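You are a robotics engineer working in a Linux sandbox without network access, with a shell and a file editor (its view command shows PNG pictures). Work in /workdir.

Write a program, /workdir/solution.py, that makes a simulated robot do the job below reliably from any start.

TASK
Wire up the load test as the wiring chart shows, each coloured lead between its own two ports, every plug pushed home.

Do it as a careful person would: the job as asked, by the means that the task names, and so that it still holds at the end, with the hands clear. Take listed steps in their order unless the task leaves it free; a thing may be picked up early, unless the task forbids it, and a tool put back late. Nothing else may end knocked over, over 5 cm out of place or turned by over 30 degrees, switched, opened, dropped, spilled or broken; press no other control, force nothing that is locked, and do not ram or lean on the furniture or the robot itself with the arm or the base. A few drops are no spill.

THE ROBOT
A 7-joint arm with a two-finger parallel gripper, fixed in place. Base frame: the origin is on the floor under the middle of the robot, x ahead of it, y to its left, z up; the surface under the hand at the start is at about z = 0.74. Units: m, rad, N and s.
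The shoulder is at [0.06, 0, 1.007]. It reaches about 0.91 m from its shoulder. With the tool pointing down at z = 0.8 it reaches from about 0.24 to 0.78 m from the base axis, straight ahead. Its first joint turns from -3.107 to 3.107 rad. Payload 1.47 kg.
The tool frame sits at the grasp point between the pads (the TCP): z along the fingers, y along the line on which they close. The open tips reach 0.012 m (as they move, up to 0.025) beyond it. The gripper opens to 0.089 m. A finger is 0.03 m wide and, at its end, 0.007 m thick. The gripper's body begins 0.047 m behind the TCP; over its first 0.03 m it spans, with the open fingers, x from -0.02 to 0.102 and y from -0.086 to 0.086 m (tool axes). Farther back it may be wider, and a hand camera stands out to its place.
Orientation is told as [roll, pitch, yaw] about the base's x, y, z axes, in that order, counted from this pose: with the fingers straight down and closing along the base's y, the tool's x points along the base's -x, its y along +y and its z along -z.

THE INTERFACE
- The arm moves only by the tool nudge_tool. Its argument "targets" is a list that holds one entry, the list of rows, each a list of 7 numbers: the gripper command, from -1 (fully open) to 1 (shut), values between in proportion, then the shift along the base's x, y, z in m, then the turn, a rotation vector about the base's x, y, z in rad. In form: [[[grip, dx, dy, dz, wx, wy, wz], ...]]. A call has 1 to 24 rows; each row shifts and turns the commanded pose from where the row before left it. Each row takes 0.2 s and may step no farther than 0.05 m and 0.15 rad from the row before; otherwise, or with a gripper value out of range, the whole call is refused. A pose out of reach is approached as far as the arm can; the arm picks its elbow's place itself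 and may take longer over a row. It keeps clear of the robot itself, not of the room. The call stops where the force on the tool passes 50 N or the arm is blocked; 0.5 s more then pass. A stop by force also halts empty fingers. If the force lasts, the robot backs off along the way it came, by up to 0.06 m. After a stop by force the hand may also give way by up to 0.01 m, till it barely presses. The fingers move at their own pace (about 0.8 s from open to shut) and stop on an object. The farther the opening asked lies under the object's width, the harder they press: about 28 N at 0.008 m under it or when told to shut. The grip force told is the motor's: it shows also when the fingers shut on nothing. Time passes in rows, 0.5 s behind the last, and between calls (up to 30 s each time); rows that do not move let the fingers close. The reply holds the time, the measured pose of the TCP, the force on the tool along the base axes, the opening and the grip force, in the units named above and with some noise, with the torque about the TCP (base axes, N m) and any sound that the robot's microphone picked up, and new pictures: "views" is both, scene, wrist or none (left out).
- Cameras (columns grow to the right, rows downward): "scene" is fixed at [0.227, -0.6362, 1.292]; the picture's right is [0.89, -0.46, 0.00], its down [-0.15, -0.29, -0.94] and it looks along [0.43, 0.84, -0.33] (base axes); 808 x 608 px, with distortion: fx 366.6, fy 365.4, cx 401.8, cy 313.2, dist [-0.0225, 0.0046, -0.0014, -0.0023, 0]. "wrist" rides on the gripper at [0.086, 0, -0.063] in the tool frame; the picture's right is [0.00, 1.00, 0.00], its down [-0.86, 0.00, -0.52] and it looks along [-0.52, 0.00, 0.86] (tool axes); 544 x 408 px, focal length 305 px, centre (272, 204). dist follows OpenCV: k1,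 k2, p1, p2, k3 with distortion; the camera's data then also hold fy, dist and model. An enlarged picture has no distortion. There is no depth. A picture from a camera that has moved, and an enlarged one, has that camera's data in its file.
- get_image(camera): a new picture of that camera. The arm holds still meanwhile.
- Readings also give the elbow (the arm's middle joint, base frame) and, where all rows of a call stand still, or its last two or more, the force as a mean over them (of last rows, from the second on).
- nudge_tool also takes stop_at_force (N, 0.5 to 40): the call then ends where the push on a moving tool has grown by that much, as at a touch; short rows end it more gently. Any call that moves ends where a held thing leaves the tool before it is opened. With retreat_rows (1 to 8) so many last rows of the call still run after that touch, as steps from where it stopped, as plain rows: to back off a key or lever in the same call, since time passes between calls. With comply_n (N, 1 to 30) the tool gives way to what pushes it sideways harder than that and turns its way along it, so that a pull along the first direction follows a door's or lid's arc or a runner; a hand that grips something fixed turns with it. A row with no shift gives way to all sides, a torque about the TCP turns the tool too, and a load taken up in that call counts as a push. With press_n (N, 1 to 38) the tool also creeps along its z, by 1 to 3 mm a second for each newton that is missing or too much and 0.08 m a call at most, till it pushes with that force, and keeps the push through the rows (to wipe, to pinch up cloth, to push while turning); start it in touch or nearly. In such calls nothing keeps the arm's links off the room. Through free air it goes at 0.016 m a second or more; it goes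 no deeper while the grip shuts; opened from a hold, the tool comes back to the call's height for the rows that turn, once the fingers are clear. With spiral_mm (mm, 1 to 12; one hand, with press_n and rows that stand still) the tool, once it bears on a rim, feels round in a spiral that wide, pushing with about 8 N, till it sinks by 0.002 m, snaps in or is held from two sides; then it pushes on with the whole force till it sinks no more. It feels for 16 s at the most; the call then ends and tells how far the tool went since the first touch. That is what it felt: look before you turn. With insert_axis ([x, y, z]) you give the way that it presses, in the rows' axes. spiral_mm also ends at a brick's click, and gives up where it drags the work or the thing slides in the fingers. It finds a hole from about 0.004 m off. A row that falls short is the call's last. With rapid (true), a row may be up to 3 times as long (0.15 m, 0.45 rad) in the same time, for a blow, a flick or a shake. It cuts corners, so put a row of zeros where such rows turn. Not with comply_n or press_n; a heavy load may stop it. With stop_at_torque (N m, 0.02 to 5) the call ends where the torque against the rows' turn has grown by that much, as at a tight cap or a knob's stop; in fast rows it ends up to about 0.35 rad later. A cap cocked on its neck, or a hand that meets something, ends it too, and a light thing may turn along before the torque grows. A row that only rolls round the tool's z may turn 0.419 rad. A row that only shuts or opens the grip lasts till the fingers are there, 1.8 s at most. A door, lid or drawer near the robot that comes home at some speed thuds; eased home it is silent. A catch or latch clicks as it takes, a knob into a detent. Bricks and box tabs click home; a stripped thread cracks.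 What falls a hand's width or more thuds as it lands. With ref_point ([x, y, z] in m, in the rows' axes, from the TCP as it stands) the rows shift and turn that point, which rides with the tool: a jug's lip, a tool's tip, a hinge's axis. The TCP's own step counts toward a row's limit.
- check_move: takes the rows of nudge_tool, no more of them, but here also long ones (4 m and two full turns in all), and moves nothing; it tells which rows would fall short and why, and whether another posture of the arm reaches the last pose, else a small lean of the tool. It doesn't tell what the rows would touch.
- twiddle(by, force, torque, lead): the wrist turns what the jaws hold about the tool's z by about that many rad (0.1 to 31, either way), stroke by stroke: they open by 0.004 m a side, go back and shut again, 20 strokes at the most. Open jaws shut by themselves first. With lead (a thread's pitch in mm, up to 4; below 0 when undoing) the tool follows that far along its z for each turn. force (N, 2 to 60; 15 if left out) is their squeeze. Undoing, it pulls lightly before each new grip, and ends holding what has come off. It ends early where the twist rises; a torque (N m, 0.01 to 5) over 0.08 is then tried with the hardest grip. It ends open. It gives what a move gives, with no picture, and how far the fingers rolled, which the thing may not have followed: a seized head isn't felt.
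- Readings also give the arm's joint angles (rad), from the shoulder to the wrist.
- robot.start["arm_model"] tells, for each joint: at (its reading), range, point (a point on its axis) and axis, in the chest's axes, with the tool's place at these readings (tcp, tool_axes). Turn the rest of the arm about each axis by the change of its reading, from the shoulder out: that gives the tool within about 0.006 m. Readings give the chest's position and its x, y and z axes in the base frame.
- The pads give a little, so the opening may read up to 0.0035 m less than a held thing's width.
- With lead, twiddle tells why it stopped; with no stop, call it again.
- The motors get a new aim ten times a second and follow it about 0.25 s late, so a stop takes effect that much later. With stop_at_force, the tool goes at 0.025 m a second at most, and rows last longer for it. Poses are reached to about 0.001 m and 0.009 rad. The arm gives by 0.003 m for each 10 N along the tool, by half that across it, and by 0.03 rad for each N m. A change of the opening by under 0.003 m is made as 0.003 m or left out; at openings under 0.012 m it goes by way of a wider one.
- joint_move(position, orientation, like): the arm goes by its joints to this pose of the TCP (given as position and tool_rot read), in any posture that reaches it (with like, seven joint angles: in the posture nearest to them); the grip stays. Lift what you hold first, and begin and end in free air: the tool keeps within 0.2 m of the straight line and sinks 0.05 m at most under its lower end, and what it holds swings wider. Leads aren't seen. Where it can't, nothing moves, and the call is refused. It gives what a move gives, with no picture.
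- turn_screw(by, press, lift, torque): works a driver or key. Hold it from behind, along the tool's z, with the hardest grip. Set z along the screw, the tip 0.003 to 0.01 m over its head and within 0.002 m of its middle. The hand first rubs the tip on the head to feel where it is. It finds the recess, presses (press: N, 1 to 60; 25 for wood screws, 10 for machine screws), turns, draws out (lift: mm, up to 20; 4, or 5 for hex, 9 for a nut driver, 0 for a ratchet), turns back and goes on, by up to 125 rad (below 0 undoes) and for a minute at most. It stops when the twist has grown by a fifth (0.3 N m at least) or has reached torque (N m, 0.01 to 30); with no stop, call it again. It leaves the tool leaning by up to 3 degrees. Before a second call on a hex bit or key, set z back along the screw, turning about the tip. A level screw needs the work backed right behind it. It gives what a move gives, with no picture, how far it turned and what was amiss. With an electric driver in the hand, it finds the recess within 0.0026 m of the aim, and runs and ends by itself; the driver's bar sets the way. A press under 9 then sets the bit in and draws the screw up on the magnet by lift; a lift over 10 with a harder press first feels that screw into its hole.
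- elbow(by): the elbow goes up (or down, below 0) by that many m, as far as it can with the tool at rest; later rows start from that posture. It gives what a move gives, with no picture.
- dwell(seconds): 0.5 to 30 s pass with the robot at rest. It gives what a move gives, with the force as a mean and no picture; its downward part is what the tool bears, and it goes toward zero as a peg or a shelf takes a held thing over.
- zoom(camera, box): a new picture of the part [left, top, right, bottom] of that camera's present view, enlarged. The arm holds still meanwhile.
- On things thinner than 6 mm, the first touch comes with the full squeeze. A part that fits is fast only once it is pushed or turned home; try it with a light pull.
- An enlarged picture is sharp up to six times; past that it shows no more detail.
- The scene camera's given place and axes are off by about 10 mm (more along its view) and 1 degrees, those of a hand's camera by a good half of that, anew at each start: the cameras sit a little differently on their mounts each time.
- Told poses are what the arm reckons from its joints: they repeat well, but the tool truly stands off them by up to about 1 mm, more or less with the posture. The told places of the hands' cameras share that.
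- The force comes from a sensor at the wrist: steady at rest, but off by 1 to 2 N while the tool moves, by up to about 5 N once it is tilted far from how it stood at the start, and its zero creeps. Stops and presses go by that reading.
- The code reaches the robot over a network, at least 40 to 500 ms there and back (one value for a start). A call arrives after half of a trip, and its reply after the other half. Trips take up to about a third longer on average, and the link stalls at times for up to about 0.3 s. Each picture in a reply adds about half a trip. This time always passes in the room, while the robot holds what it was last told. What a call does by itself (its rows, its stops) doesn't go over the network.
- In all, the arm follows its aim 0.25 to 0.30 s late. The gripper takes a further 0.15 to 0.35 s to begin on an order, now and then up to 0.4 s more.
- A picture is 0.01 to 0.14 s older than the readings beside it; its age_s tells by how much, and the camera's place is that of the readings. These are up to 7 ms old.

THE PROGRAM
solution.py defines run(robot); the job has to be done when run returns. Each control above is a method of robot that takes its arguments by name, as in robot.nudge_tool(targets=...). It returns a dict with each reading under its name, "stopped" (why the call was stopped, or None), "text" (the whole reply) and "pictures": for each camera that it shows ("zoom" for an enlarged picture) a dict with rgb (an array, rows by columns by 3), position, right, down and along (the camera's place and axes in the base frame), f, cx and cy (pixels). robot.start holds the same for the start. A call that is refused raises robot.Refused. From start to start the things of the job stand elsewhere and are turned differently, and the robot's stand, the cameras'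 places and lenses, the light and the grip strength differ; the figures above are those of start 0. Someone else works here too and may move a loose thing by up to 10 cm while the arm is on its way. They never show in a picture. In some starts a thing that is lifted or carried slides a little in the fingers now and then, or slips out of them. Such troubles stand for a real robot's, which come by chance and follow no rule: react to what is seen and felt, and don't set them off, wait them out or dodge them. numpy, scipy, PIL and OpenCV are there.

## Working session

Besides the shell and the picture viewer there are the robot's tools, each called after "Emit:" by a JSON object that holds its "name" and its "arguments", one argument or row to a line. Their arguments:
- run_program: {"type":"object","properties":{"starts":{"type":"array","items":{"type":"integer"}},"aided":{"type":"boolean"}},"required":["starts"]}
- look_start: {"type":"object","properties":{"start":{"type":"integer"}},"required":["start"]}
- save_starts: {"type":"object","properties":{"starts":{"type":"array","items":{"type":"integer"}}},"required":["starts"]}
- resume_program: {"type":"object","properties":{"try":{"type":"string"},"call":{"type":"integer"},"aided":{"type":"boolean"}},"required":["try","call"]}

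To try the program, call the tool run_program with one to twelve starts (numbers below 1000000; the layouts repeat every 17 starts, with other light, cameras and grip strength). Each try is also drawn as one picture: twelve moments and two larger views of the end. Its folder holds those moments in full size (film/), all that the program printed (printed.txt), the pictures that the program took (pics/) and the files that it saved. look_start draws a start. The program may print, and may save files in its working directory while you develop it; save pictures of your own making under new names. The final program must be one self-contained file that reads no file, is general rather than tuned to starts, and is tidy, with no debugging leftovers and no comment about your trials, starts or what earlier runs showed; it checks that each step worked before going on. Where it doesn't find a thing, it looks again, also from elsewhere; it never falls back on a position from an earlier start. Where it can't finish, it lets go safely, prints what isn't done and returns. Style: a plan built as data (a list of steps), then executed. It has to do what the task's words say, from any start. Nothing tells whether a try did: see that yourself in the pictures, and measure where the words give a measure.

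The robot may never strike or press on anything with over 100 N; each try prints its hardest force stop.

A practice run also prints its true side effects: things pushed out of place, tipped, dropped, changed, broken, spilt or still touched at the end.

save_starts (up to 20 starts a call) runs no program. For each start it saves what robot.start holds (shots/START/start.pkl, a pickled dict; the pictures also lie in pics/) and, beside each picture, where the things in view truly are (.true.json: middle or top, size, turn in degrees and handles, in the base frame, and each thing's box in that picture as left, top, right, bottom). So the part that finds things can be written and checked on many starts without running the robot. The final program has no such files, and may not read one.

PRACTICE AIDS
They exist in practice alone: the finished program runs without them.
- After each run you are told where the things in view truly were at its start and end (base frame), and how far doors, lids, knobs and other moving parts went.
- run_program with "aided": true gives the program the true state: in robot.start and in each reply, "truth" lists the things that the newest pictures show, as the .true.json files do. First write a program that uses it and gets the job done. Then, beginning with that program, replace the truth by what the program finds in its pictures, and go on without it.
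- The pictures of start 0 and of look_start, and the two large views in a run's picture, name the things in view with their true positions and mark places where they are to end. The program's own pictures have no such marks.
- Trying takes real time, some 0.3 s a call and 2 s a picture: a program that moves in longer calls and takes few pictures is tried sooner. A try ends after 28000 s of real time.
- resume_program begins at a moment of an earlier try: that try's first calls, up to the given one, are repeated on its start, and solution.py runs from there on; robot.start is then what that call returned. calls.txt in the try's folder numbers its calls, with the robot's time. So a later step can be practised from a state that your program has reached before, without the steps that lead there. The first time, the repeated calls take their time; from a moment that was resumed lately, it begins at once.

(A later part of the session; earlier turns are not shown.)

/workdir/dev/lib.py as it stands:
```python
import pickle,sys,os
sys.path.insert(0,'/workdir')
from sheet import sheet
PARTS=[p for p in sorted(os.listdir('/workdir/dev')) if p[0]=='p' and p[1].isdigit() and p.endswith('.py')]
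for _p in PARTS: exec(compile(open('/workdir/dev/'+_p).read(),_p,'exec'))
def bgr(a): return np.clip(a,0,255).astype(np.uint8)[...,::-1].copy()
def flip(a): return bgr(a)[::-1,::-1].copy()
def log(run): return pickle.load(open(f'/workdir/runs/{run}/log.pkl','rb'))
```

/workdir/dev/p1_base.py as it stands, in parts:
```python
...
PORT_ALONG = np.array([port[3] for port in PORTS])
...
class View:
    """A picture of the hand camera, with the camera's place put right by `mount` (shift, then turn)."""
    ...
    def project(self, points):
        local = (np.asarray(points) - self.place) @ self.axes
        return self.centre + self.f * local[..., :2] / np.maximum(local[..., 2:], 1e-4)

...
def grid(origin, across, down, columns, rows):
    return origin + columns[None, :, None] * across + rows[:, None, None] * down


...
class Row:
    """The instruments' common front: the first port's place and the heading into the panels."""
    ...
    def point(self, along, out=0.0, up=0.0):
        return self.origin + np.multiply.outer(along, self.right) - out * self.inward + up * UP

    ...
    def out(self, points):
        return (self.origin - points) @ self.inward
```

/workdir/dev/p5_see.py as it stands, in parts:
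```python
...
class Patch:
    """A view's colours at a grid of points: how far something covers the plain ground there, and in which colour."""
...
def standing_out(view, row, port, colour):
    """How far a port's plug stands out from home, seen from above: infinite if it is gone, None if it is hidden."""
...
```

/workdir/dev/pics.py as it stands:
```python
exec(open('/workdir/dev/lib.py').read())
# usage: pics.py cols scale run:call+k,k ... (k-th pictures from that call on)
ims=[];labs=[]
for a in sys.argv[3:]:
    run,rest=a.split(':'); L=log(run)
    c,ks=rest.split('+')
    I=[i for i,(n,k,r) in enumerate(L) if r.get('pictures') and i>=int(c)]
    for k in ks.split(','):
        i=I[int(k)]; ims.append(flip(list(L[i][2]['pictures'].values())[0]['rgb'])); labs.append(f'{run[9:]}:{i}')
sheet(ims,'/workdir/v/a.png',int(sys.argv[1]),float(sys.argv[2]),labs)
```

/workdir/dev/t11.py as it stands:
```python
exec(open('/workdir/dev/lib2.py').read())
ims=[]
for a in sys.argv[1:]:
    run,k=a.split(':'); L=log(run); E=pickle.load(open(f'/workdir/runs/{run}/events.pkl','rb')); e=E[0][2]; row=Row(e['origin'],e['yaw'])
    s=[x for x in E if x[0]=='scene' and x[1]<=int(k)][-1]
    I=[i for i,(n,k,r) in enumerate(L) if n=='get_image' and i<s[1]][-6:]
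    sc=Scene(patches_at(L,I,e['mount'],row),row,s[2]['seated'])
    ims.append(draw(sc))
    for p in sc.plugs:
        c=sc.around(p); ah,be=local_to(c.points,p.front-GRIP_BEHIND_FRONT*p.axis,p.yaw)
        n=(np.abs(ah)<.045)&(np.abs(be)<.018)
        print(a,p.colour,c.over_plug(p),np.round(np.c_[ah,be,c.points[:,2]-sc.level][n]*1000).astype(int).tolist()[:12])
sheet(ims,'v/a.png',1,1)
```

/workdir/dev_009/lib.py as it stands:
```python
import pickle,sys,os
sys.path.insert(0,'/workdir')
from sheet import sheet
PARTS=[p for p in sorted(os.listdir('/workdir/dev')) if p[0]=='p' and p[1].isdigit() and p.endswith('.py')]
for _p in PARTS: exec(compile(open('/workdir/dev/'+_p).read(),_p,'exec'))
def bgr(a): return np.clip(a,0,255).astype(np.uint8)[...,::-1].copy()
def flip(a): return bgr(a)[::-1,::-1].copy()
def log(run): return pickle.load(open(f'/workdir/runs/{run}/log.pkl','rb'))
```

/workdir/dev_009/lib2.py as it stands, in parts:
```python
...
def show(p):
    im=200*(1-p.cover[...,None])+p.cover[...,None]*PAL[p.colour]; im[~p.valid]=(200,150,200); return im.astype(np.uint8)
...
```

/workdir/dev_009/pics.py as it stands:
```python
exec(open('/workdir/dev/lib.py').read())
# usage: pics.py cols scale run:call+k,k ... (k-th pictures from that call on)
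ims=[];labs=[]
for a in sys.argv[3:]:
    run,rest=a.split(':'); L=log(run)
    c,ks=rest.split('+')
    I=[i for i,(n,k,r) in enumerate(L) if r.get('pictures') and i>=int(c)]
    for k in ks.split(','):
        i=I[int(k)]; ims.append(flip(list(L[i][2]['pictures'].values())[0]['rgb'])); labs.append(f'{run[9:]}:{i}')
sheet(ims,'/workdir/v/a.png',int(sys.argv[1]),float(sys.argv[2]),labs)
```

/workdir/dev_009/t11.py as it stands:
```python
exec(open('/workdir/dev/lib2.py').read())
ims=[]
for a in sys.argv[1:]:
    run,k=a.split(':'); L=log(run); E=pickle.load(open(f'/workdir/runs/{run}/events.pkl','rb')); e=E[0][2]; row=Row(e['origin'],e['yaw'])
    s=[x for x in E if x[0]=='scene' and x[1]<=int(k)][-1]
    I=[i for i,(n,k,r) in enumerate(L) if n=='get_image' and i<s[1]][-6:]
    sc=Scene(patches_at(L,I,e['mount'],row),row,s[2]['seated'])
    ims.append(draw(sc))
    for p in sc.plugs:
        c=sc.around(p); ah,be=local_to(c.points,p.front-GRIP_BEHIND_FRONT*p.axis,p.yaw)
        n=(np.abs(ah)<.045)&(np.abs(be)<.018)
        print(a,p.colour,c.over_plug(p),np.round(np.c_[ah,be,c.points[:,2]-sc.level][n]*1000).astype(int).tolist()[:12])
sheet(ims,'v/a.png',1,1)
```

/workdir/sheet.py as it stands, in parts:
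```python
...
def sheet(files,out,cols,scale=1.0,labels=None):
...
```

```bash
cd /workdir; for s in 19 23 31 30 29; do grep -B1 ">> standing" runs/012_start$s/out.txt | grep -v "^--" | cut -c1-60 | head -12 | tr '\n' ' '; echo; done; cat > dev/t15.py <<'E'
exec(open('/workdir/dev/lib2.py').read())
C=('red', 'yellow', 'red', 'black', 'green', 'yellow', 'black', 'green', 'orange', 'blue', 'orange', 'blue')
def zooms(s,run='012'):
    L=log(f'{run}_start{s}'); e=pickle.load(open(f'/workdir/runs/{run}_start{s}/events.pkl','rb'))[0][2]; row=Row(e['origin'],e['yaw']); out=[]
    for i,(n,k,r) in enumerate(L):
        if n=='zoom' and abs(k['box'][2]-k['box'][0]-217.6)<2:
            v=View(r['pictures']['zoom'],e['mount'])
            d=[np.linalg.norm(v.project(row.point(a,.04))-v.centre*0-np.array([272,204])) for a in PORT_ALONG]
            out.append((i,int(np.argmin(d)),v))
    return row,out
if __name__=='__main__':
    Z={s:zooms(s) for s in (18,19,21,23,24,25,27,29,30,31,32)}
    pickle.dump({s:(r.origin,r.yaw,[(i,p,v.__dict__) for i,p,v in z]) for s,(r,z) in Z.items()},open('dev/z012.pkl','wb'))
    ims=[];labs=[]
    for s,ports in ((19,(1,11)),(23,(1,8)),(31,(5,0)),(29,(11,7))):
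        row,z=Z[s]
        for p in ports:
            i,_,v=[x for x in z if x[1]==p][0]
            cell=.0005; pa=Patch(v, grid(row.point(PORT_ALONG[p]), row.right, -row.inward, np.arange(-0.04, 0.04, cell), np.arange(0.02, 0.09, cell)), cell)
            im=flip(v.rgb); im[-140:,:160]=show(pa); ims.append(im); labs.append(f'{s} p{p} {standing_out(v,row,p,C[p])}')
    sheet(ims,'v/a.png',4,.8,labs)
E
python dev/t15.py
```

```text
   [928] zoom [157, 52, 374, 215]  >> standing 8 0.0015000000000000005    [942] zoom [183, 152, 401, 315]  >> standing 1 inf    [944] zoom [210, 151, 428, 314]  >> standing 1 inf    [946] zoom [151, 163, 368, 326]  >> standing 1 inf    [1359] zoom [158, 53, 376, 216]  >> standing 8 0.0015000000000000005 
   [702] zoom [172, 24, 390, 187]  >> standing 11 0.0015000000000000005    [720] zoom [171, 59, 389, 222]  >> standing 2 0.013000000000000001    [722] zoom [176, 122, 393, 286]  >> standing 1 inf    [724] zoom [200, 117, 417, 280]  >> standing 1 inf    [726] zoom [151, 125, 369, 289]  >> standing 1 inf 
   [557] zoom [168, 25, 385, 188]  >> standing 0 0.002    [565] zoom [169, 25, 387, 188]  >> standing 4 0.002 
```

View /workdir/v/a.png

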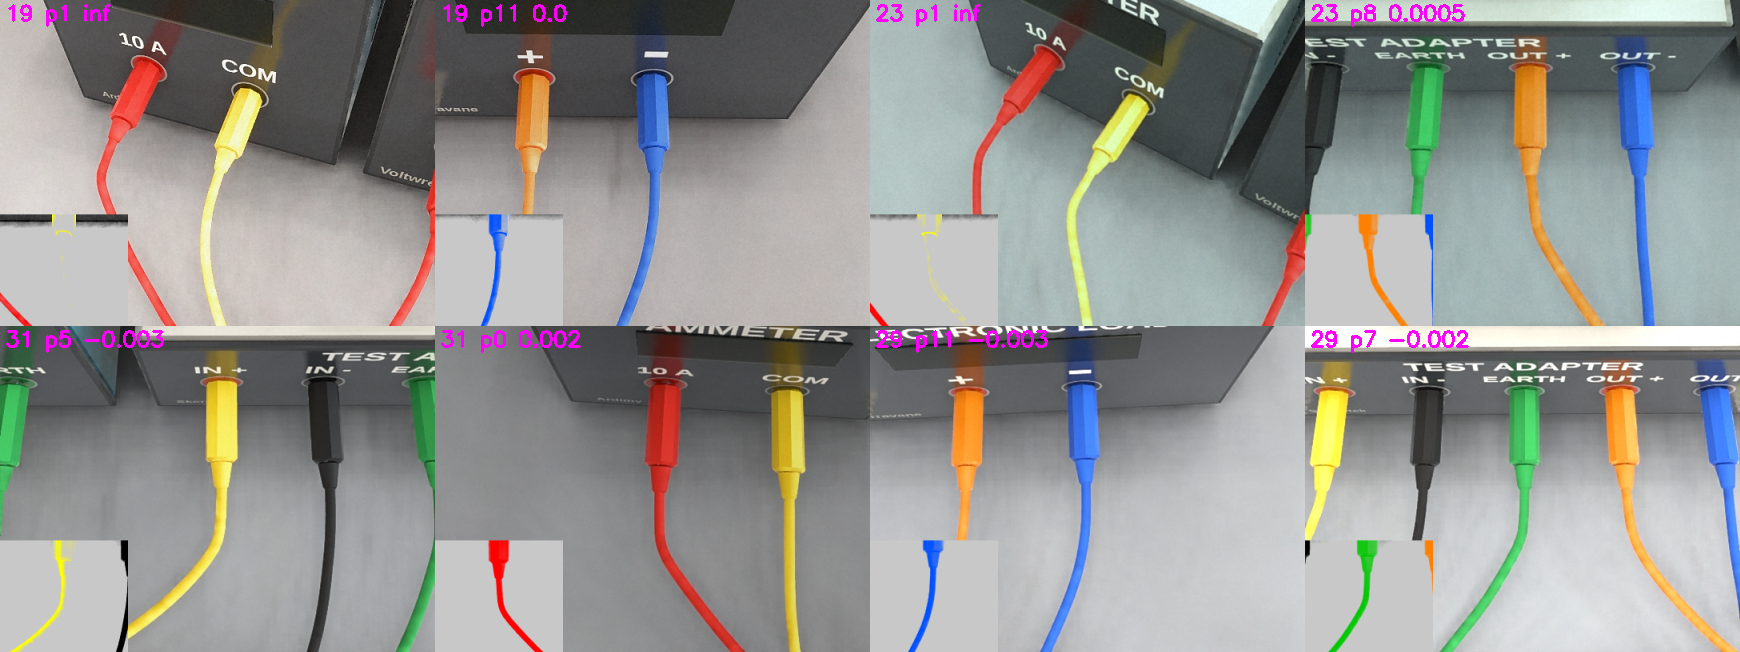

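```bash
cd /workdir; python dev/rep.py 012_start28 | head -12 | cut -c1-130; python dev/pics.py 4 0.8 012_start28:497+1,2 012_start28:649+0,1 012_start28:803+1 012_start28:1096+1 012_start28:1537+1 012_start28:1714+1; cp v/a.png v/b.png; python dev/t11.py 012_start28:40 012_start28:505 012_start28:649 >/dev/null; for x in 19:475 28:125 32:258 32:458; do grep -A7 "\[${x#*:}\]" runs/012_start${x%:*}/out.txt | grep -a "check\|joint" | cut -c1-230; done
```

```text
== 012_start28 steps 60 shifts 16 Not done, or not confirmed: the black lead in the adapter's IN - port. Not done, or not confirme
gre4  #36 (275,43,0) y-29 m0.13 dz0.5 t20 o12.5 I2 [1.1,-1.4,-0.9] -1.8 P0.7,0.2,0.69 S fr11 F19 d16.9 r0.3 u-3.3
red2  #80 (166,65,0) y22 m0.05 dz0.5 t8 o12.5 I2 [0.0,-0.8,-0.0] -0.0 P0.2,0.2,0.70 S fr6 F19 d18.8 r0.1 u-0.3
bla3  #125  the arm cannot take the plug from where it lies
yel1  #142 (26,120,0) y13 m0.09 dz0.4 t8 o12.5 I2 [0.1,-1.0,-0.4] -0.6 P0.4,0.4,0.67 S fr6 F19 d18.4 r0.3 u-0.5
red0  #186 (107,93,0) y17 m0.03 dz0.5 t8 o12.5 I2 [0.2,-0.4,-0.2] -0.3 P0.4,0.3,0.68 S fr4 F16 d19.4 r-0.2 u-0.5
bla3  #231 (428,82,0) y15 m0.04 dz0.7 t8 o12.5 I2 [0.7,-0.4,0.6] 0.7 P0.1,0.1,0.70 S fr8 F20 d18.2 r-0.3 u-1.1
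gre7  #278 (334,78,0) y-31 m0.09 dz0.6 t8 o12.5 I2 [-0.2,-0.6,1.0] 1.6 P0.2,0.0,0.71 S fr4 F21 d18.4 r-0.0 u-1.6
yel5  #323 (-42,135,0) y6 m0.07 dz0.6 t8 o12.5 I2 [0.3,-0.6,0.9] 1.2 P-0.2,-0.0,0.73 S fr4 F15 d17.3 r-0.0 u-0.7
ora8  #369 (637,196,0) y13 m0.05 dz0.6 t8 o12.5 I2 [0.5,-0.4,1.5] 2.1 P0.2,0.3,0.72 S fr8 F22 d18.6 r-0.3 u-1.9
blu11 #416 (603,81,0) y-5 m0.10 dz1.3 t8 o12.5 I2 [1.3,-0.2,0.0] -0.3 P0.3,0.9,0.71 S fr3 F13 d18.8 r-0.2 u-0.7
ora10 #461 (710,179,0) y-73 m0.08 dz0.7 t8 o12.5 I2 [0.9,-1.0,0.1] -0.1 P-0.5,0.2,0.71 S fr7 F18 d16.1 r0.4 u-0.1
   [475] t=738.8 joint  {'position': [0.38815310360114214, 0.1480389833690372, 1.007], 'orientation': [0.0, -0.1499999999999999, 0.8737913986723651], 'like': [0.42379139867236515, -0.3, 0.0, 2.2, 0.0, 1.0, 2.7]} -> [0.3888, 0.1478
   [476] t=740.7 nudge [ 160.    72.7 -166. ]  -> [0.4911, 0.1939, 0.9068] [0.005, -0.143, 0.48] F[0.2, -0.1, 0.4] o0.0201 g0.0 q7=3.061 ez=1.2999  out of reach, approached as far as the arm can: row 4 (row 4: joint 7 at its end (
   [125] t=219.9 joint  {'position': [0.27054551804226223, 0.29201127518011255, 1.007], 'orientation': [0.0, -0.1499999999999999, 0.4961028564284624], 'like': [0.9461028564284625, -0.3, 0.0, 2.2, 0.0, 1.0, -2.7]} -> [0.2705, 0.291
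   [127] check_move  would fall short: row 4, 5 (row 4: joint 1 at its end (1 is at the shoulder); short by 0.127 m and 0.227 rad; another posture of the arm reaches the last pose)
   [258] t=414.6 joint  {'position': [0.09295338791090507, 0.35848859706438835, 1.007], 'orientation': [0.0, -0.1499999999999999, 1.929130821181312], 'like': [1.4791308211813123, -0.3, 0.0, 2.2, 0.0, 1.0, 2.7]} -> [0.0922, 0.359, 
   [260] check_move  would fall short: row 4, 5 (row 4: the arm would meet the robot's body; short by 0.01 m and 0.262 rad; another posture of the arm reaches the last pose)
   [458] t=734.5 joint  {'position': [0.11750945466954996, 0.3553767896523505, 1.007], 'orientation': [-1.1102230246251565e-16, -0.1499999999999999, 1.860360465941949], 'like': [1.410360465941949, -0.3, 0.0, 2.2, 0.0, 1.0, 2.7]} -
   [460] check_move  would fall short: row 4, 5 (row 4: the arm would meet the robot's body; short by 0.016 m and 0.244 rad; another posture of the arm reaches the last pose)
```

View /workdir/v/b.png

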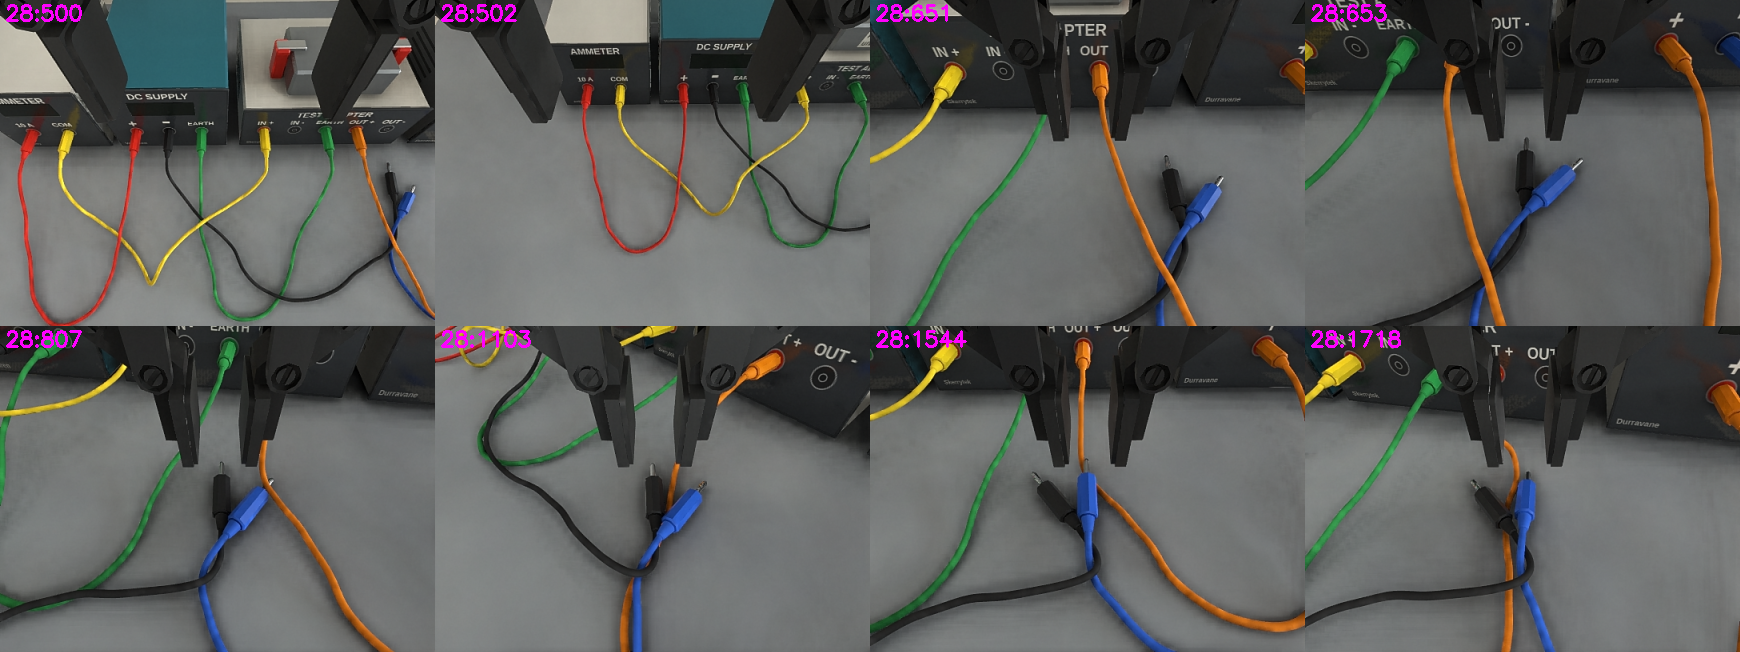

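View /workdir/v/a.png

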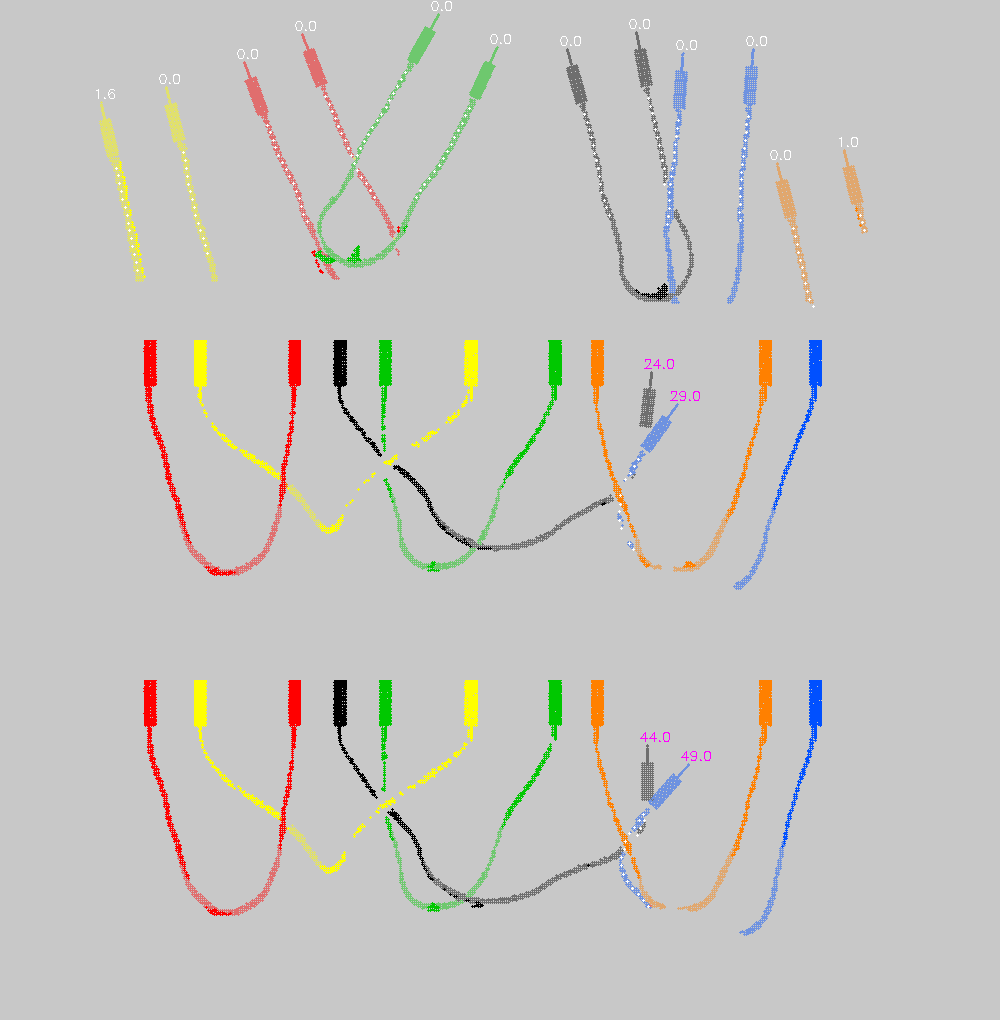

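```bash
cd /workdir; awk '/\[352\]/{f=1} f{print} /\[376\]/{exit}' runs/012_start30/out.txt | cut -c1-175; awk '/STEP \(.red., 0\) plug_in/{f=1} f{print} /TROUBLE/{if(f)exit}' runs/012_start23/out.txt | tail -12 | cut -c1-210;  python dev/pics.py 4 0.8 012_start30:348+1,2,3 012_start30:376+2,3 012_start30:722+3 012_start30:750+2,3; cp v/a.png v/b.png; python dev/t11.py 012_start23:377 012_start30:736 012_start32:548 >/dev/null
```

```text
   [352] t=700.0 nudge [-12.4 -58.6 -20.6]  -> [0.4533, 0.2202, 0.8221] [0.006, -0.14, -0.217] F[0.6, 0.2, -0.8] o0.02 g0.0 q7=-2.271 ez=1.2917 
   [353] get_image  
>> measure [192.0, 141.7, 0.0] yaw -12 misfit 0.02 moved 0.7
   [354] t=704.0 nudge [  0.5  -0.1 -49. ] {'stop_at_force': 7.0} -> [0.4546, 0.2209, 0.7737] [-0.003, -0.141, -0.217] F[1.7, 0.1, 1.9] o0.02 g0.1 q7=-2.251 ez=1.2779 
   [355] t=705.8 nudge [-0.8 -0.8 -9.6] {'stop_at_force': 4.0} -> [0.4539, 0.2188, 0.771] [-0.005, -0.143, -0.209] F[0.9, -0.6, 2.1] o0.0204 g0.7 q7=-2.258 ez=1.2771 stopped i
   [356] t=707.0 nudge [0.  0.  0.5]  -> [0.4538, 0.2193, 0.7715] [-0.003, -0.143, -0.209] F[1.7, -0.8, 1.8] o0.02 g1.1 q7=-2.257 ez=1.2771 
>> touch 3.9
   [357] t=708.6 nudge [0. 0. 0.]  -> [0.4541, 0.2198, 0.7725] [-0.003, -0.143, -0.208] F[0.7, -0.6, 1.8] o0.0116 g27.4 q7=-2.258 ez=1.2779  mean force: [0.59, -0.39, 1.5]
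   [358] t=709.8 nudge [0. 0. 0.]  -> [0.4541, 0.2198, 0.7725] [-0.003, -0.143, -0.208] F[0.9, -0.3, 2.0] o0.0116 g28.2 q7=-2.258 ez=1.2779  mean force: [0.87, -0.35, 1.84]
>> grasped dz 3.9 tip [-38.2, 0.0, 30.0] tilt 8.2 open 0.0116
   [359] t=713.9 nudge [ 0.   0.  74.2] {'stop_at_force': 7.0} -> [0.4538, 0.2199, 0.8446] [-0.003, -0.141, -0.208] F[0.7, 0.3, -0.8] o0.0116 g28.3 q7=-2.269 ez=1.2961 
   [360] t=719.7 nudge [ 11.9 117.1   9.3] {'stop_at_force': 7.0} -> [0.4653, 0.3381, 0.8545] [-0.009, 0.074, -0.084] F[0.3, 0.0, -0.5] o0.0116 g27.8 q7=-2.421 ez=1.262 
   [361] t=723.8 nudge [ 7.4 73.2  5.8] {'stop_at_force': 7.0} -> [0.4734, 0.4111, 0.8606] [0.004, 0.203, 0.0] F[0.2, -0.3, -1.1] o0.0116 g28.0 q7=-2.47 ez=1.22 
   [362] zoom [183, 238, 364, 374] 
>> inspect 2 [2.1, -1.4, -0.3] -0.9
   [363] t=729.2 nudge [ 75.2   0.6 -48.2] {'stop_at_force': 7.0} -> [0.5489, 0.4112, 0.8108] [-0.002, -0.128, -0.002] F[-0.1, 0.0, -0.8] o0.0112 g28.1 q7=-2.375 ez=1.2031 
   [364] zoom [181, 267, 362, 403] 
>> port r 0.0 u -0.4 match 0.77
   [365] t=731.4 nudge [9.7 0.4 1.2] {'stop_at_force': 7.0} -> [0.5581, 0.4119, 0.8126] [-0.002, -0.128, -0.002] F[0.4, -0.2, -1.4] o0.0112 g28.6 q7=-2.4 ez=1.1971 
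   [366] t=732.6 nudge [ 3.5 -0.3 -0.6] {'stop_at_force': 7.0} -> [0.5624, 0.411, 0.8115] [0.002, -0.118, -0.003] F[0.2, 0.0, -0.8] o0.0112 g27.6 q7=-2.412 ez=1.1949 
   [367] t=734.1 nudge [0. 0. 0.]  -> [0.5621, 0.4111, 0.8116] [0.002, -0.118, -0.002] F[0.3, -0.1, -0.6] o0.0112 g28.0 q7=-2.412 ez=1.1951  mean force: [0.17, -0.06, -0.74]
>> push d -2.8 r 0.6 u -0.8  F 0.0 r 0.0 u 0.0 
   [368] t=735.8 nudge [2.5 0.  0. ]  -> [0.5642, 0.411, 0.8113] [0.002, -0.118, -0.002] F[0.0, 0.0, -0.5] o0.0112 g27.6 q7=-2.416 ez=1.1931  mean force: [-0.1, 0.07, -0.45]
>> push d -0.7 r 0.7 u -1.1  F 0.3 r -0.1 u 0.3 
   [369] t=737.4 nudge [2.5 0.  0.1]  -> [0.5668, 0.4116, 0.8119] [0.002, -0.118, -0.003] F[-0.9, -1.0, -0.5] o0.0112 g27.7 q7=-2.417 ez=1.1911  mean force: [-0.62, -0.98, -0.
>> push d 1.9 r 0.1 u -0.5  F 0.8 r 0.9 u 0.1 
   [370] t=739.0 nudge [ 2.5 -0.2  0. ]  -> [0.5685, 0.4114, 0.8118] [0.001, -0.117, 0.0] F[-2.3, 0.3, -1.1] o0.0108 g27.9 q7=-2.423 ez=1.19  mean force: [-2.19, 0.08, -0.95]
>> push d 3.6 r 0.2 u -0.6  F 2.4 r -0.1 u -0.2 
   [371] t=740.3 nudge [ 2.5  0.  -0. ]  -> [0.5728, 0.4108, 0.8128] [0.002, -0.124, 0.002] F[-0.6, -0.6, 2.2] o0.0 g22.1 q7=-2.428 ez=1.189 stopped in row 3: the held thing l
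>> push d 8.1 r 0.7 u 0.7  F 1.7 r 0.9 u 3.2 
   [372] t=741.8 nudge [0. 0. 0.]  -> [0.5728, 0.4107, 0.8131] [0.004, -0.124, 0.004] F[0.2, 0.5, 0.6] o0.0 g22.7 q7=-2.429 ez=1.1901  mean force: [0.21, 0.47, 0.55]
>> pushed False 3.6
   [373] t=743.6 nudge [-20.  -0.   0.] {'stop_at_force': 7.0} -> [0.5527, 0.4112, 0.8131] [0.004, -0.124, 0.004] F[0.0, -0.3, -0.9] o0.0 g22.2 q7=-2.402 ez=1.2012 
   [374] t=745.2 nudge [0. 0. 0.]  -> [0.5531, 0.4111, 0.8133] [0.004, -0.124, 0.004] F[-0.1, -0.1, -0.8] o0.008 g0.1 q7=-2.402 ez=1.2012  mean force: [-0.03, -0.21, -0.77]
   [375] t=747.7 nudge [-3. -0. 30.] {'stop_at_force': 7.0} -> [0.5504, 0.411, 0.8428] [0.005, -0.124, 0.004] F[0.1, -0.1, -0.8] o0.008 g0.1 q7=-2.398 ez=1.213 
   [376] t=749.2 nudge [-8.9 -0.  27.2]  -> [0.5405, 0.4107, 0.8701] [0.004, -0.124, 0.004] F[0.0, 0.3, -0.4] o0.008 g0.1 q7=-2.388 ez=1.226 
   [383] t=594.5 nudge [  0.6  -0.6 -49. ] {'stop_at_force': 7.0} -> [0.5102, 0.4207, 0.7722] [0.0, -0.138, 0.147] F[-0.8, 1.0, 0.4] o0.0196 g0.1 q7=-2.478 ez=1.205 
   [384] t=596.4 nudge [-0.5 -0.5 -8. ] {'stop_at_force': 4.0} -> [0.5099, 0.4195, 0.7671] [0.0, -0.138, 0.147] F[-0.7, 0.4, 0.6] o0.0196 g0.1 q7=-2.477 ez=1.203 stopped in row 6: the force on the tool changed 
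   [385] t=597.2 nudge [0.  0.  0.5]  -> [0.5099, 0.4195, 0.7671] [0.0, -0.138, 0.147] F[-0.4, 0.8, 0.2] o0.0196 g0.1 q7=-2.477 ez=1.203 
>> touch -0.1
   [386] t=598.4 nudge [0. 0. 0.]  -> [0.5099, 0.4195, 0.7671] [0.0, -0.138, 0.147] F[-0.4, 0.7, 0.5] o0.0124 g29.0 q7=-2.477 ez=1.203  mean force: [-0.49, 0.76, 0.39]
   [387] t=599.2 nudge [0. 0. 0.]  -> [0.5099, 0.4195, 0.7671] [0.0, -0.138, 0.147] F[-0.4, 0.8, 0.0] o0.0124 g27.9 q7=-2.477 ez=1.203  mean force: [-0.45, 0.8, 0.37]
>> grasped dz -0.1 tip [-39.3, 0.0, 25.5] tilt 7.9 open 0.0124
   [388] t=601.5 nudge [ 0.   0.  75.3] {'stop_at_force': 7.0} -> [0.5098, 0.4202, 0.8102] [0.0, -0.14, 0.147] F[-0.3, 0.7, 0.3] o0.0 g22.5 q7=-2.475 ez=1.22 stopped in row 10: the held thing left the tool; the
   [389] t=602.7 nudge [0. 0. 0.]  -> [0.5097, 0.42, 0.8106] [0.0, -0.14, 0.147] F[-0.1, 1.1, 0.5] o0.008 g0.0 q7=-2.475 ez=1.2209  mean force: [-0.23, 0.89, 0.28]
   [390] t=605.3 nudge [ 0.  0. 30.] {'stop_at_force': 7.0} -> [0.509, 0.4207, 0.8398] [0.0, -0.14, 0.147] F[-0.6, 1.2, 0.7] o0.008 g0.2 q7=-2.475 ez=1.2301 
   [391] t=606.4 nudge [ 0.   0.  30.2]  -> [0.5088, 0.4199, 0.8698] [0.0, -0.14, 0.147] F[-0.4, 0.8, 0.1] o0.008 g0.0 q7=-2.477 ez=1.2391 
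TROUBLE (x) the lead did not follow
```

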